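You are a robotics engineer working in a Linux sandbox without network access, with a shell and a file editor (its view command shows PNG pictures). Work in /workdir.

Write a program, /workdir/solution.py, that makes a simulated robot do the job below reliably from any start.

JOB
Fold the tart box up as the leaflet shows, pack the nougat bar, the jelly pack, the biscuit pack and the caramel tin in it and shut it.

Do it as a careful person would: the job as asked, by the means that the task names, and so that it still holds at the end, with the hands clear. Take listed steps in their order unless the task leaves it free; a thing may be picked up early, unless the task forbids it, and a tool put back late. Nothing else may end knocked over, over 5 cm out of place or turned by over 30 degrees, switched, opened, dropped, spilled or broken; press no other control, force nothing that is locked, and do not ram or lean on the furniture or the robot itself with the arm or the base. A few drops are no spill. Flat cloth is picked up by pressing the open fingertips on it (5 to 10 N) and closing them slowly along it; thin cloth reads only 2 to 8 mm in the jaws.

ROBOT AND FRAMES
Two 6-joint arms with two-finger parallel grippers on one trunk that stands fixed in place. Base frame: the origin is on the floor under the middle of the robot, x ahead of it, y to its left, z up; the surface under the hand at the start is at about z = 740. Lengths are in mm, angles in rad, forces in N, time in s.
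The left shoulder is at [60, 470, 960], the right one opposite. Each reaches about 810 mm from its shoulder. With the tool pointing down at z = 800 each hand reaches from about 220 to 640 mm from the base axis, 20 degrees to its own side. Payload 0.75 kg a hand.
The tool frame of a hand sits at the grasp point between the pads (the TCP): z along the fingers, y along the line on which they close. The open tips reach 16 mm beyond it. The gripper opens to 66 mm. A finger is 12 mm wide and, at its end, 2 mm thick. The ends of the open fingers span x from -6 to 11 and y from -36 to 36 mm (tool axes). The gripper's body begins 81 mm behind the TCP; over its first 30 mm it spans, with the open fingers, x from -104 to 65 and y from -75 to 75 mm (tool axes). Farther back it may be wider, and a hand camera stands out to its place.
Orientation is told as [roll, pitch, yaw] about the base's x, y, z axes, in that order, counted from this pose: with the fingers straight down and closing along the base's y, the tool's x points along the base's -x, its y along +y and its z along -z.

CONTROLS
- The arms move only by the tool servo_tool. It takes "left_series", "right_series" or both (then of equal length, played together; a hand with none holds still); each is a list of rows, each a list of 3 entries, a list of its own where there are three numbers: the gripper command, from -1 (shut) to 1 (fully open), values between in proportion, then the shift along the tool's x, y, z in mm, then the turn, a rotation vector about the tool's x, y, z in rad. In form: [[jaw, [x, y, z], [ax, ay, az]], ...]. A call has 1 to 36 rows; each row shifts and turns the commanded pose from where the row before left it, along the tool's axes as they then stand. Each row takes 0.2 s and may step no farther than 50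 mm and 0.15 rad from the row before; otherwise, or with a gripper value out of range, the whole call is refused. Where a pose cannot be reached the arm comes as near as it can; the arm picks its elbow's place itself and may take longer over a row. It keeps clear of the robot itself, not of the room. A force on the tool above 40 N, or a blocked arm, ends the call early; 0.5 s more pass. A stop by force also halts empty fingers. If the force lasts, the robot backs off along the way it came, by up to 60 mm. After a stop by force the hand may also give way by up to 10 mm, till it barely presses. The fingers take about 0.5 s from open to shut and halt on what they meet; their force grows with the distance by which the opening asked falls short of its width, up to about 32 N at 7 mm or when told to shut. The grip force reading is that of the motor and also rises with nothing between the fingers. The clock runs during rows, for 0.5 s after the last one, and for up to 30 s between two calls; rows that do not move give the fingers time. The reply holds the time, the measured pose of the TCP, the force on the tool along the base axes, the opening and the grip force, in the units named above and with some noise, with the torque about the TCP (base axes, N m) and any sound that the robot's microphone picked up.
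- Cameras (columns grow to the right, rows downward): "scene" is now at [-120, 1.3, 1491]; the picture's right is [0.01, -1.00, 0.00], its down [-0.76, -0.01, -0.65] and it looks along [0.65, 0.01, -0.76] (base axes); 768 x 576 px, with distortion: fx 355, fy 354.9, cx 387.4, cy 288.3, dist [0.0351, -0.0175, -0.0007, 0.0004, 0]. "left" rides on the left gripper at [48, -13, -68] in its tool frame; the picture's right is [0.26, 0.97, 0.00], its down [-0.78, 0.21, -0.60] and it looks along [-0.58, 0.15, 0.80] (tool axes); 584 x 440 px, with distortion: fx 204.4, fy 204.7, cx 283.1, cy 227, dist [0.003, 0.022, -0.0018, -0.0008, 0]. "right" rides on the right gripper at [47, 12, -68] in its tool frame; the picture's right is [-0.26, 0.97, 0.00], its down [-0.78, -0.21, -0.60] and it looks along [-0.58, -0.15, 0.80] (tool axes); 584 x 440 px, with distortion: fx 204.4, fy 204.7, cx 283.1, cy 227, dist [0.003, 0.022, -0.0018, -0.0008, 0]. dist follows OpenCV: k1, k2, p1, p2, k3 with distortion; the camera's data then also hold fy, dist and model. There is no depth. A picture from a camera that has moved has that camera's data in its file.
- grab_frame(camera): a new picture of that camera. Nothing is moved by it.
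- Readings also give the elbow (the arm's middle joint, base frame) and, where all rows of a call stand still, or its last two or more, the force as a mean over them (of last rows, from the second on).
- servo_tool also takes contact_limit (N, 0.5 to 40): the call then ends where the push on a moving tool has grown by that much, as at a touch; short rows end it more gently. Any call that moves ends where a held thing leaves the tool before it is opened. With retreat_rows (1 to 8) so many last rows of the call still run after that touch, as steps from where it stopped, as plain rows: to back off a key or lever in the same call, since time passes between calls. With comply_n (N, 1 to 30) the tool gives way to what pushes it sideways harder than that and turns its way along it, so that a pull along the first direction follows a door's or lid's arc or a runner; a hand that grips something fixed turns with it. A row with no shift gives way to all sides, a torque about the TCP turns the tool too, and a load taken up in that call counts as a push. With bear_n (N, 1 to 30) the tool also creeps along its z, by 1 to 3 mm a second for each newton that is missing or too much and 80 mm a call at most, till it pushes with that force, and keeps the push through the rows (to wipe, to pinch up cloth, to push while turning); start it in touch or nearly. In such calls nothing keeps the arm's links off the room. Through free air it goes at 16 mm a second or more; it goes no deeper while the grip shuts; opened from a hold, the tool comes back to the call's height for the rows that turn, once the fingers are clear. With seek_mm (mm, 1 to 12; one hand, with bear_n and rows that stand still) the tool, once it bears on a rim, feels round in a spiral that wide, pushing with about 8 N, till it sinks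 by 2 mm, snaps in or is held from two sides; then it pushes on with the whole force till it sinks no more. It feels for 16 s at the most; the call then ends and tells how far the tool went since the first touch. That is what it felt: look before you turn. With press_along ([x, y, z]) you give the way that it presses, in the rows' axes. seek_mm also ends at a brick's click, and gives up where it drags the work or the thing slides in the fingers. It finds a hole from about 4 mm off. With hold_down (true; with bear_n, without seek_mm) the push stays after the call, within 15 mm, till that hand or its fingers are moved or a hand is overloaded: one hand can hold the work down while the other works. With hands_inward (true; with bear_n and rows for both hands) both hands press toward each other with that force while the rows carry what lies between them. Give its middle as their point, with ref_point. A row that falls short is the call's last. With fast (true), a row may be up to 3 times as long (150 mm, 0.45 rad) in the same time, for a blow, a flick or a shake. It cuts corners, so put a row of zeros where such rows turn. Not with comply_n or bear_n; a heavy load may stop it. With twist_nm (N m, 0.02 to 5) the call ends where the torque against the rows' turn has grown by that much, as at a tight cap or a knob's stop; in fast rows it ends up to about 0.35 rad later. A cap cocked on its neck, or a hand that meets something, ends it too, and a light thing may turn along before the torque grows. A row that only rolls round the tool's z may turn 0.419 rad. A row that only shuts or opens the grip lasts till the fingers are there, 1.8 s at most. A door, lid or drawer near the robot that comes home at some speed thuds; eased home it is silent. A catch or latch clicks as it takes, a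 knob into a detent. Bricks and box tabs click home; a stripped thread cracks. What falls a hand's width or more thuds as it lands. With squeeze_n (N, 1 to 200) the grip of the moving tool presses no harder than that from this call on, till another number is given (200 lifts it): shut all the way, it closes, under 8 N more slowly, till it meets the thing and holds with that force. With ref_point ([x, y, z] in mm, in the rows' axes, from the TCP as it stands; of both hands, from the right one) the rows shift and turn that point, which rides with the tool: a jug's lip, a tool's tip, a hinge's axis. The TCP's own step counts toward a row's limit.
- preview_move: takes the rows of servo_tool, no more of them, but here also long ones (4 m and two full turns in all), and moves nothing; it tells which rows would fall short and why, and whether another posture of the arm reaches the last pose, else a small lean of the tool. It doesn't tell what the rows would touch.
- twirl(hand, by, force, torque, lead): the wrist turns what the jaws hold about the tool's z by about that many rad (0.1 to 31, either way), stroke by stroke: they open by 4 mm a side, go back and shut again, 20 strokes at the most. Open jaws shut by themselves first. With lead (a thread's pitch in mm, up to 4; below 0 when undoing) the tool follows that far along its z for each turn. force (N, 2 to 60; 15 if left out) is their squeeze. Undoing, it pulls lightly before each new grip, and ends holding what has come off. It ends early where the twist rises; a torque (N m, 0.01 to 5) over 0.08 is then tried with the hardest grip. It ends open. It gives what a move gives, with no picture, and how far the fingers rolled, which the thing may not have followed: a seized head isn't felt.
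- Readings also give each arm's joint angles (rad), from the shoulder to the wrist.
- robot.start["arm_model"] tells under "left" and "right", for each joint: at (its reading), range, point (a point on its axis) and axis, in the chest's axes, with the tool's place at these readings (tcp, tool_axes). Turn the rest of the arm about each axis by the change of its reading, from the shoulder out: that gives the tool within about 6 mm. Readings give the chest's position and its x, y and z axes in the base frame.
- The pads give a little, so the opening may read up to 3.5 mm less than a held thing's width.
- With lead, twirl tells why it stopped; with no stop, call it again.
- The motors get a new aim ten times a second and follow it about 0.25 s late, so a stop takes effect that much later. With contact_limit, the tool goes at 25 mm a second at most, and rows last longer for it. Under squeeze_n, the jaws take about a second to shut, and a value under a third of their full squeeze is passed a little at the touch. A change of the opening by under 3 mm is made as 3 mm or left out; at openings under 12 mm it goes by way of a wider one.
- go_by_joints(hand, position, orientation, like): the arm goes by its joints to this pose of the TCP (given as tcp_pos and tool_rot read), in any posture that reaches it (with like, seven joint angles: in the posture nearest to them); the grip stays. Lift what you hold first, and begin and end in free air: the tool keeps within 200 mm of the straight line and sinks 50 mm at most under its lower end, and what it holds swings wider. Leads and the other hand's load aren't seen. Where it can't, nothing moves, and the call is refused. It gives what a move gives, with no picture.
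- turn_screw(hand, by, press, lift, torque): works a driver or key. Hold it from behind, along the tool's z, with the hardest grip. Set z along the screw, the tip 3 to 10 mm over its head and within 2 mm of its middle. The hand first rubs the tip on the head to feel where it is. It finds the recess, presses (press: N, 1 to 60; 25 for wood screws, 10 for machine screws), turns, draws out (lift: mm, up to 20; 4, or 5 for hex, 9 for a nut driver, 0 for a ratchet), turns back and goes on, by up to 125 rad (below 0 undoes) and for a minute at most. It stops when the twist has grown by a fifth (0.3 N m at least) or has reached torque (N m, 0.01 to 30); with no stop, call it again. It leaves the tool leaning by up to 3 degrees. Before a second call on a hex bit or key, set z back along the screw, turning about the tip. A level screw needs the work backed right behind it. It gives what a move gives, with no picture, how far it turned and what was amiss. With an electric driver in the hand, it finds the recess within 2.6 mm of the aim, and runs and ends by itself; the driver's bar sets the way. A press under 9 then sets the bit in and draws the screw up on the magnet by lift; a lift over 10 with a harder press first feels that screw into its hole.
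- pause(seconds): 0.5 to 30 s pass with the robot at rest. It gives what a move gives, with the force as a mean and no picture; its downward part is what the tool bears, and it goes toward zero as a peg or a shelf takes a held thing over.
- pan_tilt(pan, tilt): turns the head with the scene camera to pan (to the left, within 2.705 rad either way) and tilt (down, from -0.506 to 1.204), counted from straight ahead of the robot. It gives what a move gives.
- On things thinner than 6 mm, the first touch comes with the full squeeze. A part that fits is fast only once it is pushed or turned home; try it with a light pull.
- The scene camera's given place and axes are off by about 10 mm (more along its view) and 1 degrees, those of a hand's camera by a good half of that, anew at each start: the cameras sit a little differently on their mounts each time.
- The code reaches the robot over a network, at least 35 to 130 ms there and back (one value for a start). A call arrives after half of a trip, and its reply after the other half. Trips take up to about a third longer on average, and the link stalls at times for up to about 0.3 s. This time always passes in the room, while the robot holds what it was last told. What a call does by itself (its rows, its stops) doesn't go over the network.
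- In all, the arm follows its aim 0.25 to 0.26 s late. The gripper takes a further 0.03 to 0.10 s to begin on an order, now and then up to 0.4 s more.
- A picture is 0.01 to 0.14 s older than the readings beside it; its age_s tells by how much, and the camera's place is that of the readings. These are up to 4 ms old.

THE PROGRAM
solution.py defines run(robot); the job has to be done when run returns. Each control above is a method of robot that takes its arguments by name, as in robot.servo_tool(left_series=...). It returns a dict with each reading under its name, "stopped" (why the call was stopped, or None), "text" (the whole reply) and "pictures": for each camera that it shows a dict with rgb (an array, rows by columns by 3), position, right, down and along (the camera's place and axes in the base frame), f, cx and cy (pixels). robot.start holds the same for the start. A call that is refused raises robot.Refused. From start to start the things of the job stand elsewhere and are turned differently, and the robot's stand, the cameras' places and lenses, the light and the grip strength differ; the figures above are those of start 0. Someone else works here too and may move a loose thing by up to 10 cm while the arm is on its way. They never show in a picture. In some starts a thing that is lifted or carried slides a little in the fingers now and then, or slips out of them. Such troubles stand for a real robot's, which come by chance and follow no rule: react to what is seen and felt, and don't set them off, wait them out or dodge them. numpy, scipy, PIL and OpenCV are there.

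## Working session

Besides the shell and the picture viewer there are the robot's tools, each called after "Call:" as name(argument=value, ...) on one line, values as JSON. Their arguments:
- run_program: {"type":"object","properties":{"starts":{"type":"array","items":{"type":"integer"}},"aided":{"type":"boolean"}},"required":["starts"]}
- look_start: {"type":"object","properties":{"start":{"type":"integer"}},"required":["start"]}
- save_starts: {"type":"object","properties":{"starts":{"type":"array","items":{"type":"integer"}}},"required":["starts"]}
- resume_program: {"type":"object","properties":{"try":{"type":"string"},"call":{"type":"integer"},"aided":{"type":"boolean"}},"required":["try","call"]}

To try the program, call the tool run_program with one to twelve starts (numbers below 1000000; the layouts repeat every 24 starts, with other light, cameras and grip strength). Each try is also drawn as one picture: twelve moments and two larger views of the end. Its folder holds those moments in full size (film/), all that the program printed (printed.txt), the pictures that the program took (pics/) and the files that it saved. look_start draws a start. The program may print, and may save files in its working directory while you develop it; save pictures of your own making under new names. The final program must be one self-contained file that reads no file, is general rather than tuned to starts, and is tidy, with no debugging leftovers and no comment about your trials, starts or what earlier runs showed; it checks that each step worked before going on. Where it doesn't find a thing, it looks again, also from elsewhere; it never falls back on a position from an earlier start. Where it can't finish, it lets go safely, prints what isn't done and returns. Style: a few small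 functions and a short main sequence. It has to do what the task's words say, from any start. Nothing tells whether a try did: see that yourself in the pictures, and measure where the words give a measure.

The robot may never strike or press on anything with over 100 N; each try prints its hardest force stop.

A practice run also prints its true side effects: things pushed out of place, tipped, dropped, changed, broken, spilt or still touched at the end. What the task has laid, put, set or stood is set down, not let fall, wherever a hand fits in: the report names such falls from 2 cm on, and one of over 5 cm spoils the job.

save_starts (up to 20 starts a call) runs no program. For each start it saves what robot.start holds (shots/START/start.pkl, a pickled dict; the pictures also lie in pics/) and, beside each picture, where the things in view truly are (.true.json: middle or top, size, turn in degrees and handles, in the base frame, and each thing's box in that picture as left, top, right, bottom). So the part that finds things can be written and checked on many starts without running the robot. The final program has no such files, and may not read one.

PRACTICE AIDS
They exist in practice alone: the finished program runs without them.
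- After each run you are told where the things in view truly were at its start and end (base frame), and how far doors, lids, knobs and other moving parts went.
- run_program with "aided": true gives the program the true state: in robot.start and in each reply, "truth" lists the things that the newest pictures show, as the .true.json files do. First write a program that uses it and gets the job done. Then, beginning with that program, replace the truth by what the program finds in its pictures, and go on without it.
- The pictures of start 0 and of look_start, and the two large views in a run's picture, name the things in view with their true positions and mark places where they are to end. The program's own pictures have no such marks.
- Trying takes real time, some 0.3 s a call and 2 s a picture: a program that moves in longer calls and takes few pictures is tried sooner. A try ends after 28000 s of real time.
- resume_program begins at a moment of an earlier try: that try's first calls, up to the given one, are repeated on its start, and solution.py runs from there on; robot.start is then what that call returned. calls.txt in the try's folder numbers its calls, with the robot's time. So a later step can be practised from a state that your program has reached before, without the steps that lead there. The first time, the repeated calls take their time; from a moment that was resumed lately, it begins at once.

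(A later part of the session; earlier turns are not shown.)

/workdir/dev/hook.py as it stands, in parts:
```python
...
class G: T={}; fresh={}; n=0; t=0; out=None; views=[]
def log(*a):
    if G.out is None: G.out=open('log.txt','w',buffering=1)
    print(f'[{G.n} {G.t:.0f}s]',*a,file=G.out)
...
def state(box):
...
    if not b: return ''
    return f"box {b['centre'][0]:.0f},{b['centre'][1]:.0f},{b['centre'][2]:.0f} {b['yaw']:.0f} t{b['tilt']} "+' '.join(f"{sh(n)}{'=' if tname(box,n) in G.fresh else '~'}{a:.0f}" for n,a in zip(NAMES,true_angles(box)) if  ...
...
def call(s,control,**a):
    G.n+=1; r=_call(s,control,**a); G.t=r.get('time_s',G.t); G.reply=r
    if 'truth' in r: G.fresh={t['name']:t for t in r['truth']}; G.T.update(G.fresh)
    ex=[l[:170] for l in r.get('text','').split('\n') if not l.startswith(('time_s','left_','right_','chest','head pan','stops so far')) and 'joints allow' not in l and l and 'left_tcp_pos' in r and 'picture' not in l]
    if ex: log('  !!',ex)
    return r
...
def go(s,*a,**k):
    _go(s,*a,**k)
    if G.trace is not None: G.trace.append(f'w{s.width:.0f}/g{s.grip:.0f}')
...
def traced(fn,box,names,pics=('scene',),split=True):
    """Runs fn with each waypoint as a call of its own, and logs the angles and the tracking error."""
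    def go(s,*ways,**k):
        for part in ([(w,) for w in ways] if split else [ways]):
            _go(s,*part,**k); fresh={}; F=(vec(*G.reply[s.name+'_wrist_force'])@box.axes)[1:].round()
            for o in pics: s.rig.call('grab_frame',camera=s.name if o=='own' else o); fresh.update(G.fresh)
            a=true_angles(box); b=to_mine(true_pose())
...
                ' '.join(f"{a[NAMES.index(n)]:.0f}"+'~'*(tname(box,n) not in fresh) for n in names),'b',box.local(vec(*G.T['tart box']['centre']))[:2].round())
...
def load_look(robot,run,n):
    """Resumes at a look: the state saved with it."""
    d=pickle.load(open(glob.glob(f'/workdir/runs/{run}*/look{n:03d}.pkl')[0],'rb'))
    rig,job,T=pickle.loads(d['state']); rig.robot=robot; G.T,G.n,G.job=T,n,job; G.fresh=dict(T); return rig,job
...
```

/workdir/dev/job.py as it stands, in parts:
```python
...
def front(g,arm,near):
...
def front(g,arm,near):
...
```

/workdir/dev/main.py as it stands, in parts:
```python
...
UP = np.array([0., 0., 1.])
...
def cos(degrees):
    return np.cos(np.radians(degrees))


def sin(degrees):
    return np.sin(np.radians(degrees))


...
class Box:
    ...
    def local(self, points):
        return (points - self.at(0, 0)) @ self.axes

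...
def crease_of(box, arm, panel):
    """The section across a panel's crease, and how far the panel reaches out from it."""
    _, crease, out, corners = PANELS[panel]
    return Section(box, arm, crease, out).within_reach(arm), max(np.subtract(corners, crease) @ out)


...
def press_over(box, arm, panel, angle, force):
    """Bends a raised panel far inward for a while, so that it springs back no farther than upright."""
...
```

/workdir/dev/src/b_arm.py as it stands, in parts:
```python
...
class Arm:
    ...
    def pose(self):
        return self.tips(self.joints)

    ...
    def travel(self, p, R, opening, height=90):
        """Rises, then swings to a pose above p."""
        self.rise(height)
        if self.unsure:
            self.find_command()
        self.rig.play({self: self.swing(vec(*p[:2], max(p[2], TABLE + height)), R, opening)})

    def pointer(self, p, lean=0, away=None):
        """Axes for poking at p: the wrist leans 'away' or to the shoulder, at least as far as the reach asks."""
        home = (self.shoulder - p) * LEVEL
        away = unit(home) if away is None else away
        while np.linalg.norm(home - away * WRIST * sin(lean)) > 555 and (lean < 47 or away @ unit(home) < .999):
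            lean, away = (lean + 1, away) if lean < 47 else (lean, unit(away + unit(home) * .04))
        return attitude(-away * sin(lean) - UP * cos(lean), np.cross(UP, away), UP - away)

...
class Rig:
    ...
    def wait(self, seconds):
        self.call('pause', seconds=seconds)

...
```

```bash
cd /workdir; cat dev/src/h_pack.py dev/src/z_main.py; cat dev/hook.py
```

```text
# ---------------------------------------------------------------- making room, and packing

def work_place(box):
    """Where both arms reach every crease: square to the robot, a little towards the front wall's side."""
    lid_side = np.sign(box.way(0, 1)[1])
    return Box((418, -85 * lid_side, box.pose[2] + (90 * lid_side - box.pose[2] + 180) % 360 - 180))


def drag_blank(box, front, back, place):
    """Slides the blank to its place under both hands, which go a little farther as it lags behind them."""
    spots = {front: -110, back: 130}

    def ways(arm, poses, z):
        return [(p, arm.pointer(p, 15, vec(0, arm.side, 0))) for p in (Box(pose).at(0, spots[arm], z) for pose in poses)]

    for arm in spots:
        arm.travel(*ways(arm, [box.pose], 0)[0], 40, 70)
    rig, poses = front.rig, box.pose + np.outer(np.linspace(0, 1.27, 8)[1:], place.pose - box.pose)
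    rig.play({arm: arm.line(ways(arm, [box.pose], 15) + ways(arm, [box.pose], 5) + [(None, None, None, -UP * 8)], 12) for arm in spots})
    rig.play({arm: arm.line([way for pose in poses for way in ways(arm, [pose], 5)], 40) for arm in spots})
    rig.play({arm: arm.line([(None, None, None, NO_LOAD)] + ways(arm, poses[-1:], 90)) for arm in spots})


def track_blank(rig, box):
    """Finds the flat blank anew with the hands out of the way."""
    rig.park()
    view = rig.view(rig.head)
    found = find_blank(view)
    if not found:
        raise Failed('the blank is out of sight')
    box.pose[:] = found.pose
    for reach in (5, 3, 2):
        adjust([box.outline_term(view, reach)], [(box.pose, box.pose.copy(), vec(10, 10, 3))], .7)


def in_the_way(p, boxes):
    """Whether a thing at p would hinder the work on a box that lies at any of these places."""
    return any(abs(x) < 200 and -290 < y < 425 for x, y, _ in (box.local(p) for box in boxes))


def handy(arm, p):
    return 300 < p[0] < 525 and 260 < np.linalg.norm((p - arm.shoulder) * LEVEL) < 570


def nearer_arm(rig, p):
    return min(rig.arms, key=lambda arm: np.linalg.norm(p - arm.shoulder))


def free_spot(view, arm, thing, others, boxes):
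    """The nearest clear piece of table that is handy and out of the way, by a path that passes the other things."""
    def cost(spot):
        path = np.linspace(thing.at(0), spot, 20)
        near = [np.linalg.norm(path - other.at(0), axis=1) for other in others]
        bare = is_table(view.colours(view.project(spot + vec(*[(45 * cos(a), 45 * sin(a), 0) for a in range(0, 360, 30)]))))
        return (np.linalg.norm(spot - thing.at(0)) + 100 * (1 - bare.mean()) * (np.linalg.norm(spot - thing.at(0)) > 90)
                + sum(10 * max(0, 80 - gaps.min()) + 10 * max(0, 110 - gaps[-1]) for gaps in near)
                + 100 * sum(abs(x) < 165 and -230 < y < 385 for x, y, _ in boxes[0].local(path)) + 1000 * in_the_way(spot, boxes))
    return min((vec(x, arm.side * y, TABLE) for x in range(370, 491, 30) for y in range(380, 521, 35)), key=cost)


def slide(arm, thing, spot):
    """Slides a thing over the table under two fingertips."""
    def way(p, z):
        lean = np.clip((np.linalg.norm((p - arm.shoulder) * LEVEL) - 400) / 8, 0, 35)
        return p + UP * (z + 5 * sin(lean)), arm.pointer(p, lean)

    start = thing.at(0)
    arm.travel(*way(start, 18), 16, 70)
    arm.go(way(start, 28), way(start, 21), way(start, 18), (None, None, None, -UP * 4), step=20)
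    arm.go(*[way(p, 18) for p in np.linspace(start, spot, 6)[1:]], step=20)
    arm.go((None, None, None, NO_LOAD), way(spot, 90))


def locate(rig, thing):
    """Looks for a thing from the head, and else from each hand over its side of the table. Returns the picture."""
    view = rig.view(rig.head)
    if thing.find(view):
        return view
    for x, y in ((400, 60), (400, 300), (500, 450)):
        for arm in rig.arms:
            p = vec(x, arm.side * y, TABLE + 190)
            arm.travel(p, arm.pointer(p), 66)
            view = rig.view(arm)
            arm.park()
            if thing.find(view, p[:2], (170, 170)):
                return view
    raise Failed(f'the {thing.name} was not found')


def make_room(rig, things, boxes):
    """Brings every thing within easy reach and out of the blank's way."""
    def misplaced():
        return [thing for thing in things
                if in_the_way(thing.at(0), boxes) or not handy(nearer_arm(rig, thing.at(0)), thing.at(0))]

    def step():
        thing = misplaced()[0]
        arm = nearer_arm(rig, thing.at(0))
        slide(arm, thing, free_spot(rig.view(rig.head), arm, thing, [t for t in things if t is not thing], boxes))

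    def review():
        rig.park()
        for thing in things:
            locate(rig, thing)

    review()
    persist(rig, 'make room', lambda: not misplaced(), step, review, 12)


def above(arm, thing, height, lean):
    """The waypoint over a thing from which the jaws close across its width; near the shoulder it cannot lean."""
    p, radial = thing.at(height), (thing.at(0) - arm.shoulder) * LEVEL
    along = unit(radial) if thing.length == thing.width else vec(cos(thing.pose[2]), sin(thing.pose[2]), 0)
    return p, arm.pointer(p, np.clip((np.linalg.norm(radial) - 320) / 7, 0, lean), -along * np.sign(along @ radial))


def pick(arm, thing, lean):
    """Takes a thing gently by its sides, after a close look that shows it still where it was."""
    for _ in range(4):
        expected = thing.at(0)
        arm.travel(*above(arm, thing, 95, lean), 66)
        if not thing.find(arm.rig.view(arm), expected[:2], (110, 110)):
            raise Failed(f'the {thing.name} is gone')
        if np.linalg.norm(thing.at(0) - expected) < 20:
            break
    if not handy(arm, thing.at(0) + vec(*np.clip(400 - thing.pose[:1], -25, 25), 0, 0)):
        raise Failed(f'the {thing.name} is out of easy reach')
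    arm.go(*[above(arm, thing, height, lean) for height in (50, 25, 6)], step=15)
    arm.go((None, None, min(66, thing.width + 14)), ())
    for _ in range(6):
        before = arm.width
        arm.go((None, None, 0), (), (), (), squeeze_n=4)
        if arm.width > before - .5:
            break
    check_grip(arm, thing)


def check_grip(arm, thing):
    if not -7 < arm.width - thing.width < 5:
        raise Failed(f'the {thing.name} is not in the fingers')


def carry_in(box, arm, thing):
    """Picks a thing up, carries it over the walls, sets it down in its slot and lets go."""
    p = box.at(thing.slot[0], 2 + thing.slot[1] * np.sign(box.way(0, 1)[1]), THICKNESS + 5)
    away = box.way(0, 1) * np.sign(box.way(0, 1)[1]) * arm.side
    lean = next(a for a in range(40) if a == 39 or np.linalg.norm((p - arm.shoulder) * LEVEL + away * WRIST * sin(a)) < 575)
    pick(arm, thing, lean)
    arm.travel(p, attitude(-away * sin(lean) - UP * cos(lean), np.cross(UP, away), -away), 0, 72)
    check_grip(arm, thing)
    arm.go((p + UP * 20,), (p,), step=12)
    check_grip(arm, thing)
    arm.go((None, None, arm.width + 9), (), (), (p + UP * 90,), step=15, squeeze_n=200)
    arm.go((None, None, 66))
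    if not thing.find(arm.rig.view(arm), p[:2], (15, 15)):
        raise Failed(f'the {thing.name} is not in its slot')
    x, y, _ = np.transpose(box.local(np.array([Box(thing.pose).at(*corner) for corner in thing.corners])))
    thing.packed = abs(x).max() < 72 and abs(y - 2).max() < 74


def pack(rig, box, thing):
    """Only a thing that was set down in its slot counts as packed, not one that fell there."""
    def review():
        rig.park()
        if not thing.packed:
            locate(rig, thing)

    locate(rig, thing)
    persist(rig, f'pack the {thing.name}', lambda: thing.packed,
            lambda: carry_in(box, nearer_arm(rig, thing.at(0)), thing), review, 5)


# ---------------------------------------------------------------- the job

class Job:
    """The steps in the leaflet's order. 'front' is the arm on the front wall's side, 'back' the one on the lid's."""

    def __init__(self, robot):
        self.rig, self.things = Rig(robot), things_to_pack()
        self.box = self.front = self.back = None

    def find_the_blank(self):
        rig = self.rig
        rig.park()
        for pan, tilt in ((0, .95), (.2, .85), (-.2, 1.05)):
            rig.call('pan_tilt', pan=pan, tilt=tilt)
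            view = rig.view(rig.head)
            balance([view])
            self.box = find_blank(view)
            if self.box:
                self.front, self.back = sorted(rig.arms, key=lambda arm: arm.side * self.box.way(0, 1)[1])
                return calibrate(rig, self.box, GLANCES[:8], 110, (80, 50, 30, 15, 6, 3))
        raise Failed('the blank was not found')

    def lay_out_the_work(self):
        rig, box, place = self.rig, self.box, work_place(self.box)
        make_room(rig, self.things, [Box(pose) for pose in np.linspace(box.pose, place.pose, 4)])
        persist(rig, 'lay the blank square', lambda: (abs(box.pose - work_place(box).pose) < (6, 10, 3)).all(),
                lambda: drag_blank(box, self.front, self.back, work_place(box)), lambda: track_blank(rig, box), 6)
        calibrate(rig, box, GLANCES, 50, (15, 6, 3, 3))

    def fold_the_sides_up(self):
        box, arm = self.box, self.front
        hold(box, self.back, (0, 175, 5), 35, 25)
        look(box, arm)
        for side in ('near side', 'far side'):
            lever_up(box, arm, side, 55)
        hold(box, self.back, (0, 26, 5), 40, 25)
        look(box, arm, 'near side', 'far side')
        for side in ('near side', 'far side'):
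            set_crease(box, arm, side, 86, 150, 18)

    def fold_the_ears_in(self):
        box = self.box

        def fold(arm, end, y, least, farthest):
            for where, x in (('far', 1), ('near', -1)):
                ear = f'{where} {end} ear'
                persist(self.rig, f'fold the {ear} in', lambda: box[ear] > least,
                        lambda: swing_ear(box, arm, x, y, box[ear] - 32, farthest + 8 * (box[ear] > 60)),
                        lambda: look(box, arm, ear, where + ' side'))

        for x in (-1, 1):                        # leaning outward, the sides lift their ears over the card's edge
            nudge_side(box, self.front, x, 66, 92)
        look(box, self.front, 'near side', 'far side')
        fold(self.front, 'front', -1, 80, 145)
        hold(box, self.front, (0, -20, 5), 38, 22)
        look(box, self.back)
        fold(self.back, 'back', 1, 86, 153)

    def roll_the_front_wall(self):
        rig, box, arm = self.rig, self.box, self.front
        hold(box, self.back, (0, 35, 5), 38, 22)
        look(box, arm, 'near side', 'far side')
        persist(rig, 'lift the inner wall', lambda: box['inner wall'] > 7,
                lambda: stroke(arm, Section(box, arm, (0, -142.5), (0, -1)), 57.2, 0), lambda: look(box, arm, 'inner wall'), 4)
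        for x in (1, -1):
            nudge_side(box, arm, x, 118, 91)
        look(box, arm, 'near side', 'far side')
        roll = 'front wall', 'wall top', 'inner wall'
        persist(rig, 'roll the front wall over', lambda: box['wall top'] + box['inner wall'] > 150,
                lambda: roll_front(box, arm), lambda: look(box, arm, *roll))
        press_tabs(box, arm, 24)
        look(box, arm, *roll)

    def fold_the_wings_and_the_flap_up(self):
        box, arm = self.box, self.back
        hold(box, self.front, (0, 65, 5), 35, 25)
        look(box, arm)
        for wing in ('near wing', 'far wing'):
            lever_up(box, arm, wing, 55)
            set_crease(box, arm, wing, 86, 153, 8)
        lever_up(box, arm, 'flap', 62)

    def pack_the_things(self):
        self.rig.park()
        look(self.box, self.front)
        for thing in self.things:
            pack(self.rig, self.box, thing)

    def shut_the_lid(self):
        box, front, back = self.box, self.front, self.back
        look(box, back, 'flap')
        hold(box, front, (0, -88.5, 56), 33, 23)
        look(box, back)
        lift_lid(box, back)
        look(box, back, 'back wall', 'lid', 'flap')
        lower_lid(box, back)
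        look(box, back, 'back wall', 'lid', 'flap')
        tuck_flap(box, front)
        back.go((back.goal[0] + box.way(0, 10, 5), None, 66, NO_LOAD), (back.goal[0] + box.way(0, 50, 70),))
        self.rig.park()
        self.rig.wait(10)
        look(box, back, 'back wall', 'lid', 'flap')


STEPS = (Job.find_the_blank, Job.lay_out_the_work, Job.fold_the_sides_up, Job.fold_the_ears_in, Job.roll_the_front_wall,
         Job.fold_the_wings_and_the_flap_up, Job.pack_the_things, Job.shut_the_lid)
"""Development only: truth, logging and resume points around main.py."""
import sys,pickle,glob,os,time,traceback; sys.path.insert(0,'/workdir/dev')
import main
from main import *
np.set_printoptions(precision=1,suppress=True,linewidth=220)
MID={'':(0,0),'back wall':(0,117.3),'front wall':(0,-117.3),'inner wall':(0,-174.6),'lid':(0,229.2),'lid flap':(0,336.7),'wall top':(0,-146.2),'left back ear':(-112,116.7),'right back ear':(112,116.7),'left front ear':(-112.1,-117.5),'right front ear':(112.1,-117.5),'left lid wing':(-101.9,232.7),'right lid wing':(101.9,232.7),'left side':(-112.2,0),'right side':(112.2,0)}
class G: T={}; fresh={}; n=0; t=0; out=None; views=[]
def log(*a):
    if G.out is None: G.out=open('log.txt','w',buffering=1)
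    print(f'[{G.n} {G.t:.0f}s]',*a,file=G.out)
def true_pose(T=None,fresh=None):
    T=T or G.T; fresh=fresh or G.fresh; b=T['tart box']; a=[];w=[]
    for k,m in MID.items():
        t=fresh.get(('tart box '+k).strip())
        if t and (not k or t['centre'][2]<743 and all(abs(T.get('tart box '+j,{}).get('now',0))<3 for j in MID if j and (j==k or (j[-4:]=='side' and k.endswith('ear') and j[0]==k[0])))): a.append(m); w.append(t['centre'][:2])
    a=np.array(a,float);w=np.array(w)
    if len(a)<3: return vec(*b['centre'][:2],b['yaw']+90)
    a0=a-a.mean(0); b0=w-w.mean(0); yaw=np.degrees(np.arctan2((a0[:,0]*b0[:,1]-a0[:,1]*b0[:,0]).sum(),(a0*b0).sum()))
    return vec(*(w.mean(0)-np.array([[cos(yaw),-sin(yaw)],[sin(yaw),cos(yaw)]])@a.mean(0)),yaw+90)
def tname(box,name):
    near,far=('left','right') if box.way(0,1)[1]>0 else ('right','left')
    return 'tart box '+name.replace('near',near).replace('far',far).replace('wing','lid wing').replace('flap','lid flap')
def true_angles(box,T=None): return np.array([(T or G.T).get(tname(box,n),{}).get('now',0.) for n in NAMES])
def off(box): d=box.pose-true_pose(); d[2]=(d[2]+180)%360-180; return d
def state(box):
    b=G.T.get('tart box'); sh=lambda k:''.join(w[0] for w in k.split()).replace('fw','fw' if 'wall' in k else 'fW') if ' ' in k else k
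    if not b: return ''
    return f"box {b['centre'][0]:.0f},{b['centre'][1]:.0f},{b['centre'][2]:.0f} {b['yaw']:.0f} t{b['tilt']} "+' '.join(f"{sh(n)}{'=' if tname(box,n) in G.fresh else '~'}{a:.0f}" for n,a in zip(NAMES,true_angles(box)) if abs(a)>.9)
_call=Rig.call
def call(s,control,**a):
    G.n+=1; r=_call(s,control,**a); G.t=r.get('time_s',G.t); G.reply=r
    if 'truth' in r: G.fresh={t['name']:t for t in r['truth']}; G.T.update(G.fresh)
    ex=[l[:170] for l in r.get('text','').split('\n') if not l.startswith(('time_s','left_','right_','chest','head pan','stops so far')) and 'joints allow' not in l and l and 'left_tcp_pos' in r and 'picture' not in l]
    if ex: log('  !!',ex)
    return r
Rig.call=call
def save(tag,rig,*things):
    robot,rig.robot=rig.robot,None
    pickle.dump((rig,things,G.T,G.n),open(tag+'.pkl','wb')); rig.robot=robot; log('SAVED',tag)
def load(robot,tag,*runs):
    """Finds the saved state that belongs to this resumed start."""
    for run in runs:
        for f in glob.glob(f'/workdir/runs/{run}*/{tag}.pkl'):
            rig,things,T,n=pickle.load(open(f,'rb'))
            if all(np.linalg.norm(a.reading[0]-robot.start[a.name+'_tcp_pos'])<1.5 for a in rig.arms):
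                rig.robot=robot; G.T,G.n=T,n; G.fresh=dict(T); return (rig,*things)
    rig.robot=robot; G.T,G.n=T,n; G.fresh=dict(T); log('state differs')
    for a in rig.arms: a.read(robot.start); a.restart(True)
    return (rig,*things)
def pack_view(v):
    return dict(jpg=cv2.imencode('.png',np.clip(v.rgb+.5,0,255).astype(np.uint8))[1],name=v.owner.name,position=v.position,axes=v.axes,focal=v.focal,centre=v.centre,dist=v.dist,gains=v.owner.gains.copy())
def to_mine(p):
    """A true pose in the program's own frame."""
    t0,m0=G.T['_gauge']; d=m0[2]-t0[2]; return vec(*(m0[:2]+np.array([[cos(d),-sin(d)],[sin(d),cos(d)]])@(p[:2]-t0[:2])),p[2]+d)
def wrap(name,before=None,after=None):
    f=getattr(main,name)
    def g(*a,**k):
        if before: before(*a,**k)
        r=f(*a,**k)
        if after: after(r,*a,**k)
        return r
    setattr(main,name,g)
def _cal(m,rig,box,views,scene,reaches):
    if 'tart box' in G.T:
        t=true_pose(); t[2]=box.pose[2]-off(box)[2]; G.T['_gauge']=t,box.pose.copy()
    log('fit',len(m),'%.2f'%np.median(abs(m)),[len(v) for v in views.values()],'off',off(box) if 'tart box' in G.T else '',*[np.r_[np.degrees(a.errors[:6]),a.errors[6:9]] for a in rig.arms])
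wrap('fit_errors',after=_cal)
wrap('track_blank',after=lambda r,rig,box:log('blank',box.pose))
wrap('slide',before=lambda arm,t,spot:log('slide',t.name,t.pose,spot[:2]))
wrap('check_grip',before=lambda arm,t:log('grip',t.name,arm.width,arm.grip))
_find=Thing.find
def find(s,view,*a):
    ok=_find(s,view,*a); t=G.T.get(s.name)
    if view.owner.name!='scene' or not ok: log('find',s.name,view.owner.name,'%.2f'%s.score,s.pose if ok else None,'true',(to_mine(vec(*t['centre'][:2],t['yaw'])),t['centre'][2],t.get('tilt')) if t else '')
    return ok
Thing.find=find
def truth_look(box,arm,*panels):
    rig=arm.rig; fresh={}; views=[]
    for o in (rig.head,*rig.arms): views.append(rig.view(o)); fresh.update(G.fresh)
    G.fresh=fresh; before=box.pose.copy(),box.angles.copy()
    p=to_mine(true_pose()); p[2]=box.pose[2]+(p[2]-box.pose[2]+180)%360-180
    if G.T['tart box']['tilt']<2: box.pose[:]=p
    box.angles[:]=true_angles(box)
    robot,rig.robot=rig.robot,None; st=pickle.dumps((rig,G.job,G.T)); rig.robot=robot
    pickle.dump(dict(state=st,views=[pack_view(v) for v in views],arm=arm.name,panels=panels,before=before,pose=box.pose.copy(),angles=box.angles.copy(),fresh=[tname(box,n) in fresh for n in NAMES]),open(f'look{G.n:03d}.pkl','wb'))
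    log(state(box))
_stroke=main.stroke
def stroke(arm,S,length,angle):
    G.trace=[]
    try: _stroke(arm,S,length,angle)
    finally: log(f'stroke {angle:.0f} p{S.pitch}',' '.join(G.trace[2:-1])); G.trace=None
main.stroke=stroke; G.trace=None
_go=Arm.go
def go(s,*a,**k):
    _go(s,*a,**k)
    if G.trace is not None: G.trace.append(f'w{s.width:.0f}/g{s.grip:.0f}')
Arm.go=go
def _print(*a): log('PRINT',*a)
main.print=_print
def steps(job,first=0,last=99):
    G.job=job
    try:
        for k,step in list(enumerate(main.STEPS))[first:last+1]:
            log('==',step.__name__); step(job); save(f'after{k}',job.rig,job)
    except Exception as e:
        log('FAILED',repr(e),[f'{f.name}:{f.lineno}' for f in traceback.extract_tb(e.__traceback__)][1:]); print('FAILED',k,repr(e))
def _gs(s): return {k:v for k,v in s.__dict__.items() if k!='tint'}
def _ss(s,d): s.__dict__.update(d); s.tint={t.name:t.tint for t in things_to_pack()}[s.name]
Thing.__getstate__=_gs; Thing.__setstate__=_ss
def traced(fn,box,names,pics=('scene',),split=True):
    """Runs fn with each waypoint as a call of its own, and logs the angles and the tracking error."""
    def go(s,*ways,**k):
        for part in ([(w,) for w in ways] if split else [ways]):
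            _go(s,*part,**k); fresh={}; F=(vec(*G.reply[s.name+'_wrist_force'])@box.axes)[1:].round()
            for o in pics: s.rig.call('grab_frame',camera=s.name if o=='own' else o); fresh.update(G.fresh)
            a=true_angles(box); b=to_mine(true_pose())
            log(box.local(s.goal[0])[1:],'e',(box.local(s.pose[0])-box.local(s.goal[0]))[1:],'w%.0f g%.0f'%(s.width,s.grip),'F',F,
                ' '.join(f"{a[NAMES.index(n)]:.0f}"+'~'*(tname(box,n) not in fresh) for n in names),'b',box.local(vec(*G.T['tart box']['centre']))[:2].round())
    old=Arm.go; Arm.go=go
    try: fn()
    finally: Arm.go=old
def load_look(robot,run,n):
    """Resumes at a look: the state saved with it."""
    d=pickle.load(open(glob.glob(f'/workdir/runs/{run}*/look{n:03d}.pkl')[0],'rb'))
    rig,job,T=pickle.loads(d['state']); rig.robot=robot; G.T,G.n,G.job=T,n,job; G.fresh=dict(T); return rig,job
wrap('hold',after=lambda r,box,arm,*a:log('pin',arm.load[2],np.round(arm.force),np.round(arm.pose[0]-arm.goal[0])))
_fc=Arm.find_command
def fc(s):
    _fc(s); s.after=3
Arm.find_command=fc
_tr=Arm.travel
def trv(s,*a):
    _tr(s,*a)
    if getattr(s,'after',0): s.after-=1; log('  e',s.name,np.round(s.pose[0]-s.goal[0]))
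Arm.travel=trv
def trace(name,names,**k):
    f=getattr(main,name); setattr(main,name,lambda box,arm: traced(lambda:f(box,arm),box,names,**{'split':False,**k}))
```

```bash
cd /workdir; ls runs | tail -8; cat dev/lg.sh dev/mont.py; sh dev/lg.sh 094 "fold_the_sides" 210 | grep -v "grip \|find " | head -80
```

```text
088_start0
089_start0
090_start0
091_start0
092_start0
093_start0
094_start19
094_start2
#!/bin/sh
# lg.sh RUN [from-pattern]: short log
for d in /workdir/runs/$1*; do echo "# $d" | sed 's/.*runs.//'; awk -v p="${2:-.}" '$0~p{f=1} f' $d/log.txt | grep -v "SAVED\|held thing left" | sed 's/ [0-9]*s\]/]/; s/  */ /g; s/np.float64//g; s/array//g; s/ (the readings.*//; s/,74[12] / /; s/ t0 / /' | python3 -c "
import sys,re
last={}
for l in sys.stdin:
    l=l.rstrip()
    if '] box ' in l:
        w=l.split(); keep=[]
        for t in w:
            m=re.match(r'([A-Za-z]+)[=~](-?\d+)',t)
            if not m: keep.append(t)
            elif abs(last.get(m[1],0)-int(m[2]))>1: keep.append(t); last[m[1]]=int(m[2])
        l=' '.join(keep)
    print(l[:${3:-150}])
"; done
import cv2,numpy as np,sys,glob,os
# mont.py run cols scale [filter] [from] [to]
run,cols,sc=sys.argv[1],int(sys.argv[2]),float(sys.argv[3])
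flt=sys.argv[4] if len(sys.argv)>4 else ''
lo=int(sys.argv[5]) if len(sys.argv)>5 else 1; hi=int(sys.argv[6]) if len(sys.argv)>6 else 99999
d=sorted(glob.glob(f'runs/{run}*'))[-1]
fs=sorted([f for f in glob.glob(d+'/pics/*.png') if any(k in os.path.basename(f) for k in flt.split(',')) and lo<=int(os.path.basename(f).split('_')[0])<=hi],key=lambda f:int(os.path.basename(f).split('_')[0]))
ims=[]
for f in fs:
    im=cv2.imread(f)
    if 'scene' in f:
        x0,y0,w=[int(v) for v in os.environ.get('CROP','192,144,384').split(',')]
        im=cv2.resize(im[y0:y0+w*3//4,x0:x0+w],(584,440),interpolation=cv2.INTER_CUBIC)
    else: im=cv2.rotate(im,cv2.ROTATE_180)
    im=cv2.resize(im,None,fx=sc,fy=sc,interpolation=cv2.INTER_AREA if sc<1 else cv2.INTER_CUBIC)
    cv2.putText(im,os.path.basename(f)[:-4],(5,18),0,0.6,(0,0,255),2); ims.append(im)
while len(ims)%cols: ims.append(ims[0]*0)
cv2.imwrite('view/a.png',np.vstack([np.hstack(ims[i:i+cols]) for i in range(0,len(ims),cols)]))
print(len(fs))
094_start19
[132] == fold_the_sides_up
[134] pin -25.0 [ 0. -1. 29.] [ 2. -2. 1.]
[137] box 418,-82 1
[145] stroke 0 p0 w58/g8 w58/g15 w57/g13 w54/g7
[148] box 419,-82 1 ns=18
[154] stroke 18 p0 w52/g7 w45/g6
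[157] box 421,-81 1 ns=34
[164] stroke 34 p0 w38/g0 w16/g0 w2/g32
[167] box 421,-81 1 ns=70
[175] stroke 0 p0 w60/g9 w59/g15 w53/g8 w42/g0
[178] box 418,-81 1 fs=6
[186] stroke 6 p0 w59/g10 w52/g10 w48/g16 w47/g10
[189] box 417,-81 0 fs=17
[195] stroke 17 p0 w45/g5 w44/g6
[198] box 415,-81 0 fs=34
[205] stroke 34 p0 w37/g0 w15/g0 w2/g33
[208] box 415,-80 0 fs=70
[213] pin -25.0 [ 4. -5. 27.] [ 2. -3. 2.]
[216] box 415,-80 0
[225] box 415,-80 0 ns=90 nfe=-25 nbe=-25
[234] box 417,-79 1 ffe=-12 fbe=-12
[243] box 421,-77 2
[252] box 424,-75 3
[252] FAILED Failed('could not crease the far side') ['fold_the_sides_up:1166', 'set_crease:830', 'persist:704']
094_start2
[142] == fold_the_sides_up
[144] pin -25.0 [ 1. -1. 28.] [-1. 1. 0.]
[147] box 422,83 177
[155] stroke 0 p0 w54/g9 w54/g14 w53/g13 w52/g8
[158] box 426,82 177 ns=16
[164] stroke 16 p0 w53/g8 w48/g5
[167] box 427,82 176 ns=25
[173] stroke 25 p0 w50/g8 w41/g3
[176] box 427,82 176 ns=44
[183] stroke 44 p0 w38/g0 w11/g7 w2/g23
[186] box 427,82 176 ns=72
[194] stroke 0 p5 w58/g9 w58/g13 w57/g11 w48/g6
[197] box 426,82 177 fs=13
[203] stroke 13 p4 w48/g5 w46/g6
[206] box 425,82 177 fs=26
[212] stroke 26 p4 w41/g4 w40/g5
[215] box 424,82 177 fs=36
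[222] stroke 36 p3 w38/g0 w12/g0 w5/g16
[225] box 427,82 176 fs=72
[230] pin -25.0 [ 7. 7. 24.] [-1. -0. 1.]
[233] box 427,82 176
[242] box 427,82 176 ns=94 nfe=-39 nbe=-39
[251] box 426,82 176 fs=90 ffe=-26 fbe=-26
[251] == fold_the_ears_in
[260] box 427,81 176 ns=83 fs=79 ffe=-23
[268] box 427,81 176 ffe=90
[271] !! ['stopped in row 14 (left hand): the force on the tool passed its limit at 42 N
[271] PRINT Trying again to fold the near front ear in: stopped in row 14 (left hand): the force on the tool passed its limit at 42 N
[277] box 451,95,782 163 t15 fw=-8 bw=8 lid~3 ns=86 nfe=22 fs=92 fbe=-14
[280] e left [ 1. -13. 14.]
[287] box 469,39 171 ns=94 fbe=-24
[288] e left [ -1. -13. 18.]
[295] box 494,-19 160 ns=89 fs=90
[295] FAILED Failed('could not fold the near front ear in') ['fold_the_ears_in:1181', 'fold:1174', 'persist:704']
```

```bash
cd /workdir; rm -f view/a.png; ls runs/094_start19/pics | tail -20 | tr '\n' ' '; sed -n 226,236p runs/094_start19/calls.txt | cut -c1-260; ls runs/094_start19/film; CROP=250,150,280 python3 dev/mont.py 094_start19 3 0.8 scene,left,right 999 1000 2>/dev/null; grep -n "" runs/094_start19/log.txt | sed -n '/\[225/,$p' | cut -c1-200
```

```text
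253_right.json 253_right.png 261_scene.json 261_scene.png 262_left.json 262_left.png 263_right.json 263_right.png 270_scene.json 270_scene.png 271_left.json 271_left.png 272_right.json 272_right.png 279_scene.json 279_scene.png 280_left.json 280_left.png 281_right.json 281_right.png 226 419.8 s servo_tool
227 420.9 s servo_tool
228 424.4 s servo_tool
229 435.0 s pause
230 437.7 s servo_tool
231 439.1 s servo_tool
232 439.3 s grab_frame
233 439.5 s grab_frame
234 439.6 s grab_frame
235 440.7 s servo_tool
236 441.8 s servo_tool
00_0s.png
01_46s.png
02_70s.png
03_96s.png
04_108s.png
05_147s.png
06_208s.png
07_262s.png
08_312s.png
09_379s.png
10_439s.png
11_482s.png
32:[225 416s] box 415,-80,741 0 t0 ns=90 nfe=-25 nbe=-25 fs=70
33:[234 439s] box 417,-79,741 1 t0 ns=90 nfe=-25 nbe=-25 fs=69 ffe=-12 fbe=-12
34:[243 460s] box 421,-77,741 2 t0 ns=90 nfe=-25 nbe=-25 fs=71 ffe=-13 fbe=-13
35:[252 481s] box 424,-75,741 3 t0 ns=90 nfe=-25 nbe=-25 fs=71 ffe=-13 fbe=-13
36:[252 481s] FAILED Failed('could not crease the far side') ['fold_the_sides_up:1166', 'set_crease:830', 'persist:704']
```

View /workdir/runs/094_start19/film/10_439s.png

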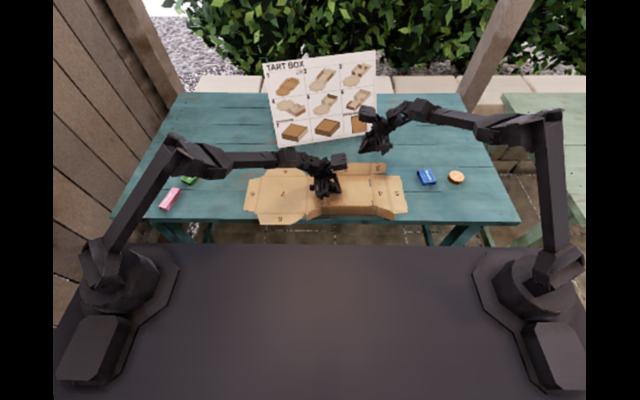

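```bash
cd /workdir; cat > solution.py <<'E'
import sys; sys.path.insert(0,'/workdir/dev')
from hook import *
main.look=truth_look
def run(robot):
    rig,job=load_look(robot,'094_start19',225); box=job.box
    log('anchor',box.local(job.back.pose[0]),job.back.pose[1][:,2]@box.axes*100)
    traced(lambda:press_over(box,job.front,'far side',150,18),box,['far side','far front ear','far back ear'],pics=('scene',))
    log(box.local(job.front.pose[0]))
E
sed -i "s/log(box.local(s.goal\[0\])\[1:\],'e',(box.local(s.pose\[0\])-box.local(s.goal\[0\]))\[1:\]/log(box.local(s.goal[0]).round(),'e',(box.local(s.pose[0])-box.local(s.goal[0])).round()/; s/@box.axes)\[1:\].round()/@box.axes).round()/" dev/hook.py; grep -n "round()" dev/hook.py | cut -c1-160
```

```text
114:            _go(s,*part,**k); fresh={}; F=(vec(*G.reply[s.name+'_wrist_force'])@box.axes).round()
117:            log(box.local(s.goal[0]).round(),'e',(box.local(s.pose[0])-box.local(s.goal[0])).round(),'w%.0f g%.0f'%(s.width,s.grip),'F',F,
118:                ' '.join(f"{a[NAMES.index(n)]:.0f}"+'~'*(tname(box,n) not in fresh) for n in names),'b',box.local(vec(*G.T['tart box']['centre']))[:2].round
```

Call:
resume_program(try="094_start19", call=225, aided=true)

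```text
start 19: the program crashed; ended at 432 s after 22 calls; force stops 1, the hardest at 40 N; side effects: tart box is still touched; tart box right side is still touched; picture: runs/095_start19/film.png
truly, at the start (base frame, mm): tart box middle [470.0, 46.0, 741.0], turned -1.0 degrees; nougat bar middle [563.0, 490.0, 749.0], turned -50.0 degrees; tart box inside top [470.0, 48.0, 743.0], turned -1.0 degrees; jelly pack middle [452.0, 492.0, 749.0], turned 114.0 degrees; biscuit pack middle [479.0, -322.0, 749.0], turned -164.0 degrees; caramel tin middle [675.0, -399.0, 749.0], turned 127.0 degrees; tart box left back ear middle [359.0, 164.0, 741.0], turned to 0.0 degrees (shut 90.0, open 0.0); tart box left lid wing middle [370.0, 280.0, 741.0], turned to 0.0 degrees (shut 90.0, open 0.0); tart box back wall middle [471.0, 163.0, 741.0], turned to -0.0 degrees (shut 90.0, open 0.0); tart box lid middle [472.0, 275.0, 741.0], turned to 0.0 degrees (shut 90.0, open 0.0); tart box left side middle [358.0, 47.0, 741.0], turned to 0.0 degrees (shut 90.0, open 0.0); tart box left front ear middle [356.0, -70.0, 741.0], turned to -0.0 degrees (shut 90.0, open 0.0); tart box inner wall middle [468.0, -128.0, 741.0], turned to 0.0 degrees (shut 90.0, open 0.0); tart box wall top middle [468.0, -100.0, 741.0], turned to -0.0 degrees (shut 90.0, open 0.0); tart box lid flap middle [473.0, 383.0, 741.0], turned to 0.0 degrees (shut 90.0, open 0.0); tart box front wall middle [468.0, -71.0, 741.0], turned to -0.0 degrees (shut 90.0, open 0.0)
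truly, at the end (base frame, mm): tart box middle [415.0, -80.0, 741.0], turned 0.0 degrees; nougat bar middle [383.0, 535.0, 749.0], turned -13.0 degrees; tart box inside top [415.0, -78.0, 743.0], turned 0.0 degrees; jelly pack middle [483.0, 491.0, 749.0], turned 153.0 degrees; biscuit pack middle [490.0, -370.0, 749.0], turned -171.0 degrees; caramel tin middle [489.0, -475.0, 749.0], turned 120.0 degrees; tart box right side middle [481.0, -80.0, 758.0], turned to 140.8 degrees (shut 90.0, open 0.0); tart box right front ear middle [487.0, -196.0, 764.0], turned to -16.2 degrees (shut 90.0, open 0.0); tart box back wall middle [415.0, 37.0, 742.0], turned to 0.1 degrees (shut 90.0, open 0.0); tart box left side middle [328.0, -80.0, 767.0], turned to 90.0 degrees (shut 90.0, open 0.0); tart box front wall middle [415.0, -197.0, 742.0], turned to 0.1 degrees (shut 90.0, open 0.0); tart box right back ear middle [487.0, 36.0, 764.0], turned to -16.2 degrees (shut 90.0, open 0.0); tart box wall top middle [415.0, -226.0, 742.0], turned to 0.0 degrees (shut 90.0, open 0.0); tart box left back ear middle [316.0, 34.0, 767.0], turned to -24.7 degrees (shut 90.0, open 0.0); tart box inner wall middle [415.0, -255.0, 742.0], turned to 0.1 degrees (shut 90.0, open 0.0); tart box left front ear middle [316.0, -195.0, 767.0], turned to -24.7 degrees (shut 90.0, open 0.0)
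truly, parts that move: tart box left back ear turns from 90 (shut) to 0 (open) degrees: 0 at the start, -48.1 to 0.1 on the way, -24.7 at the end; tart box left lid wing turns from 90 (shut) to 0 (open) degrees: 0 at the start, 0 to 0.1 on the way, 0.1 at the end; tart box back wall turns from 90 (shut) to 0 (open) degrees: -0 at the start, -0 to 0.1 on the way, 0.1 at the end; tart box lid turns from 90 (shut) to 0 (open) degrees: 0 at the start, -0.1 to 0.1 on the way, -0.1 at the end; tart box left side turns from 90 (shut) to 0 (open) degrees: 0 at the start, 0 to 151.7 on the way, 90 at the end; tart box left front ear turns from 90 (shut) to 0 (open) degrees: -0 at the start, -48.2 to -0 on the way, -24.7 at the end; tart box inner wall turns from 90 (shut) to 0 (open) degrees: 0 at the start, 0 to 0.1 on the way, 0.1 at the end; tart box wall top turns from 90 (shut) to 0 (open) degrees: -0 at the start, -0 to -0 on the way, 0 at the end
Traceback (most recent call last):
  File "solution.py", line 7, in run
    traced(lambda:press_over(box,job.front,'far side',150,18),box,['far side','far front ear','far back ear'],pics=('scene',))
    ~~~~~~^^^^^^^^^^^^^^^^^^^^^^^^^^^^^^^^^^^^^^^^^^^^^^^^^^^^^^^^^^^^^^^^^^^^^^^^^^^^^^^^^^^^^^^^^^^^^^^^^^^^^^^^^^^^^^^^^^^^
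  File "/workdir/dev/hook.py", line 120, in traced
    try: fn()
         ~~^^
  File "solution.py", line 7, in <lambda>
    traced(lambda:press_over(box,job.front,'far side',150,18),box,['far side','far front ear','far back ear'],pics=('scene',))
                  ~~~~~~~~~~^^^^^^^^^^^^^^^^^^^^^^^^^^^^^^^^^
  File "/workdir/dev/main.py", line 846, in press_over
    arm.go(*[(spot(a),) for a in np.linspace(start, angle - 10, 9)],
    ~~~~~~^^^^^^^^^^^^^^^^^^^^^^^^^^^^^^^^^^^^^^^^^^^^^^^^^^^^^^^^^^
  File "/workdir/dev/hook.py", line 114, in go
    _go(s,*part,**k); fresh={}; F=(vec(*G.reply[s.name+'_wrist_force'])@box.axes).round()
    ~~~^^^^^^^^^^^^^
  File "/workdir/dev/main.py", line 208, in go
    self.rig.play({self: self.line(waypoints, step, angle)}, **options)
    ~~~~~~~~~~~~~^^^^^^^^^^^^^^^^^^^^^^^^^^^^^^^^^^^^^^^^^^^^^^^^^^^^^^
  File "/workdir/dev/main.py", line 299, in play
    raise Failed(reply['stopped'] or 'a pose was out of reach')
main.Failed: stopped in row 4 (left hand): the force on the tool passed its limit at 40 N (the readings are from after the stop); the commanded pose is now the measured one
```

```bash
cd /workdir; cat runs/095_start19/log.txt | cut -c1-200; rm -f view/a.png; python3 - <<'E'
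import cv2,glob
fs=sorted(glob.glob('/workdir/runs/095_start19/pics/*scene.png'))
ims=[cv2.resize(cv2.imread(f)[190:340,330:530],None,fx=2.6,fy=2.6,interpolation=cv2.INTER_CUBIC) for f in fs[-6::2]]
import numpy as np
cv2.imwrite('/workdir/view/a.png',np.hstack(ims)); print(fs[-6::2])
E
```

```text
[225 0s] anchor [ 2.6 23.5  7.1] [  0.8 -64.1 -76.8]
[228 421s] [128. -40.  33.] e [-3.  1.  1.] w0 g25 F [-0. -1.  2.] 70 0 0 b [-2.  3.]
[230 422s] [116. -40.  33.] e [-1.  2.  4.] w0 g26 F [12.  5. -4.] 71 0 0 b [-2.  3.]
[232 423s] [110. -40.  38.] e [-1.  1.  3.] w0 g26 F [10.  5. -4.] 77 0 0 b [-2.  3.]
[234 424s] [103. -40.  42.] e [-1.  1.  2.] w0 g25 F [11.  6. -4.] 83 0 0 b [-2.  3.]
[236 425s] [ 95. -40.  44.] e [1. 1. 2.] w0 g26 F [11.  4. -5.] 90 0 0 b [-2.  3.]
[238 426s] [ 87. -40.  45.] e [1. 1. 2.] w0 g26 F [11.  4. -4.] 98 0 0 b [-2.  3.]
[240 427s] [ 79. -40.  44.] e [2. 0. 3.] w0 g26 F [12.  4. -5.] 105 0 0 b [-2.  3.]
[242 428s] [ 71. -40.  42.] e [2. 0. 4.] w0 g26 F [12.  5. -4.] 113 0 0 b [-2.  3.]
[244 429s] [ 64. -40.  38.] e [3. 0. 6.] w0 g25 F [11.  4.  0.] 121 0 0 b [-2.  3.]
[246 430s] [ 57. -40.  33.] e [2. 0. 4.] w0 g25 F [ 5. -0.  5.] 134 -0~ -0 b [-2.  3.]
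[247 432s]   !! ['stopped in row 4 (left hand): the force on the tool passed its limit at 40 N (the readings are from after the stop); the commanded pose is now the measured one']
['/workdir/runs/095_start19/pics/276_scene.png', '/workdir/runs/095_start19/pics/280_scene.png', '/workdir/runs/095_start19/pics/284_scene.png']
```

View /workdir/view/a.png

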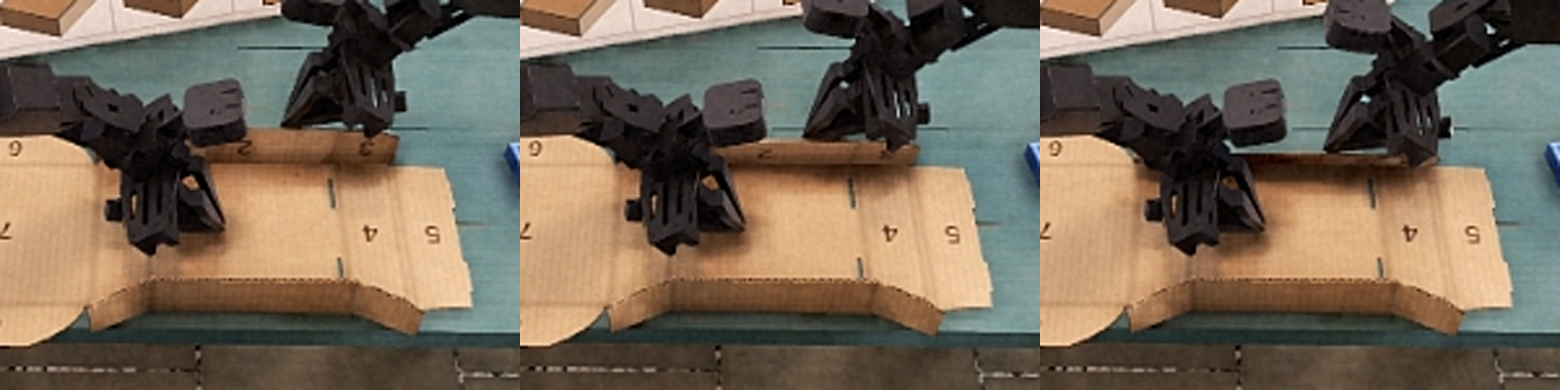

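```bash
cd /workdir; cat > solution.py <<'E'
import sys; sys.path.insert(0,'/workdir/dev')
from hook import *
main.look=truth_look
def run(robot):
    rig,job=load_look(robot,'094_start19',225); box=job.box; arm=job.front
    section,length=crease_of(box,arm,'far side')
    def spot(a):
        u, z = (length - 9) * cos(a) + 5 * sin(a), 2 + (length - 9) * sin(a) - 4.5 * cos(a)
        return section.origin + section.out * u + UP * z + section.housing * 15
    def show(t):
        rig.call('grab_frame',camera='scene'); log(t,state(box),np.round(arm.force),np.round(job.back.force))
    o=spot(52)+section.out*12
    arm.travel(o,arm.pointer(o,36,-section.housing),0); arm.go((o,))
    for dwell in (10,30,60):
        arm.go(*[(spot(a),) for a in np.linspace(52,140,9)],(),(),step=10); show('in')
        for k in range(max(1,dwell//30)): rig.wait(min(30,dwell))
        show('held')
        arm.go(*[(spot(a),) for a in np.linspace(130,52,6)],(),step=15); show('out')
        rig.wait(10); show('later')
E
```

```text
(no output)
```

Call:
resume_program(try="094_start19", call=225, aided=true)

```text
start 19: the program ran to its end; ended at 572 s after 27 calls; force stops 0; side effects: tart box is still touched; tart box right side is still touched; picture: runs/096_start19/film.png
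truly, at the start (base frame, mm): tart box middle [470.0, 46.0, 741.0], turned -1.0 degrees; nougat bar middle [563.0, 490.0, 749.0], turned -50.0 degrees; tart box inside top [470.0, 48.0, 743.0], turned -1.0 degrees; jelly pack middle [452.0, 492.0, 749.0], turned 114.0 degrees; biscuit pack middle [479.0, -322.0, 749.0], turned -164.0 degrees; caramel tin middle [675.0, -399.0, 749.0], turned 127.0 degrees; tart box left back ear middle [359.0, 164.0, 741.0], turned to 0.0 degrees (shut 90.0, open 0.0); tart box left lid wing middle [370.0, 280.0, 741.0], turned to 0.0 degrees (shut 90.0, open 0.0); tart box back wall middle [471.0, 163.0, 741.0], turned to -0.0 degrees (shut 90.0, open 0.0); tart box lid middle [472.0, 275.0, 741.0], turned to 0.0 degrees (shut 90.0, open 0.0); tart box left side middle [358.0, 47.0, 741.0], turned to 0.0 degrees (shut 90.0, open 0.0); tart box left front ear middle [356.0, -70.0, 741.0], turned to -0.0 degrees (shut 90.0, open 0.0); tart box inner wall middle [468.0, -128.0, 741.0], turned to 0.0 degrees (shut 90.0, open 0.0); tart box wall top middle [468.0, -100.0, 741.0], turned to -0.0 degrees (shut 90.0, open 0.0); tart box lid flap middle [473.0, 383.0, 741.0], turned to 0.0 degrees (shut 90.0, open 0.0); tart box front wall middle [468.0, -71.0, 741.0], turned to -0.0 degrees (shut 90.0, open 0.0)
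truly, at the end (base frame, mm): tart box middle [414.0, -79.0, 741.0], turned 0.0 degrees; nougat bar middle [383.0, 535.0, 749.0], turned -13.0 degrees; tart box inside top [414.0, -77.0, 743.0], turned 0.0 degrees; jelly pack middle [483.0, 491.0, 749.0], turned 153.0 degrees; biscuit pack middle [490.0, -370.0, 749.0], turned -171.0 degrees; caramel tin middle [489.0, -475.0, 749.0], turned 120.0 degrees; tart box right side middle [516.0, -79.0, 762.0], turned to 52.9 degrees (shut 90.0, open 0.0); tart box right front ear middle [517.0, -196.0, 762.0], turned to 0.0 degrees (shut 90.0, open 0.0); tart box back wall middle [414.0, 38.0, 741.0], turned to 0.0 degrees (shut 90.0, open 0.0); tart box left side middle [328.0, -79.0, 767.0], turned to 90.0 degrees (shut 90.0, open 0.0); tart box left back ear middle [316.0, 35.0, 767.0], turned to -24.6 degrees (shut 90.0, open 0.0); tart box right back ear middle [516.0, 38.0, 762.0], turned to 0.1 degrees (shut 90.0, open 0.0); tart box front wall middle [415.0, -196.0, 742.0], turned to 0.0 degrees (shut 90.0, open 0.0); tart box wall top middle [415.0, -225.0, 742.0], turned to 0.0 degrees (shut 90.0, open 0.0); tart box left front ear middle [316.0, -194.0, 767.0], turned to -24.6 degrees (shut 90.0, open 0.0); tart box inner wall middle [415.0, -254.0, 742.0], turned to 0.0 degrees (shut 90.0, open 0.0)
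truly, parts that move: tart box left back ear turns from 90 (shut) to 0 (open) degrees: 0 at the start, -24.7 to 0 on the way, -24.6 at the end; tart box left lid wing turns from 90 (shut) to 0 (open) degrees: 0 at the start, 0 to 0 on the way, 0 at the end; tart box back wall turns from 90 (shut) to 0 (open) degrees: -0 at the start, -0 to -0 on the way, 0 at the end; tart box lid turns from 90 (shut) to 0 (open) degrees: 0 at the start, 0 to 0 on the way, -0 at the end; tart box left side turns from 90 (shut) to 0 (open) degrees: 0 at the start, 0 to 90 on the way, 90 at the end; tart box left front ear turns from 90 (shut) to 0 (open) degrees: -0 at the start, -24.7 to -0 on the way, -24.6 at the end; tart box inner wall turns from 90 (shut) to 0 (open) degrees: 0 at the start, 0 to 0.1 on the way, 0 at the end; tart box wall top turns from 90 (shut) to 0 (open) degrees: -0 at the start, -0 to -0 on the way, 0 at the end
```

```bash
cd /workdir; cat runs/096_start19/log.txt | cut -c1-200
```

```text
[229 424s] in box 415,-80,741 0 t0 ns=90 nfe=-25 nbe=-25 fs=129 [11.  4.  0.] [ 2. -5. 26.]
[231 435s] held box 415,-80,741 0 t0 ns=90 nfe=-25 nbe=-25 fs=129 [ 7.  1. -1.] [ 2. -4. 27.]
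[233 437s] out box 415,-80,741 0 t0 ns=90 nfe=-25 nbe=-25 fs=75 [-10.  -4.   2.] [ 3. -5. 27.]
[235 448s] later box 415,-80,741 0 t0 ns=90 nfe=-25 nbe=-25 fs=75 [-5. -2.  1.] [ 1. -4. 26.]
[237 451s] in box 415,-80,741 0 t0 ns=90 nfe=-25 nbe=-25 fs=129 [11.  3. -0.] [ 1. -4. 27.]
[239 482s] held box 415,-79,741 0 t0 ns=90 nfe=-25 nbe=-25 fs=127 [ 4.  2. -0.] [ 1. -2. 28.]
[241 484s] out box 415,-79,741 0 t0 ns=90 nfe=-25 nbe=-25 fs=75 [-9. -4.  2.] [ 0. -3. 28.]
[243 495s] later box 415,-79,741 0 t0 ns=90 nfe=-25 nbe=-25 fs=75 [-4. -2.  2.] [-0. -2. 28.]
[245 498s] in box 415,-79,741 0 t0 ns=90 nfe=-25 nbe=-25 fs=128 [11.  3.  0.] [-0. -2. 28.]
[248 559s] held box 414,-79,741 0 t0 ns=90 nfe=-25 nbe=-25 fs=124 [3. 0. 1.] [-1. -1. 28.]
[250 561s] out box 414,-79,741 0 t0 ns=90 nfe=-25 nbe=-25 fs=54 [-7. -3.  6.] [-0. -1. 28.]
[252 572s] later box 414,-79,741 0 t0 ns=90 nfe=-25 nbe=-25 fs=53 [-1.  0.  4.] [-0. -1. 28.]
```

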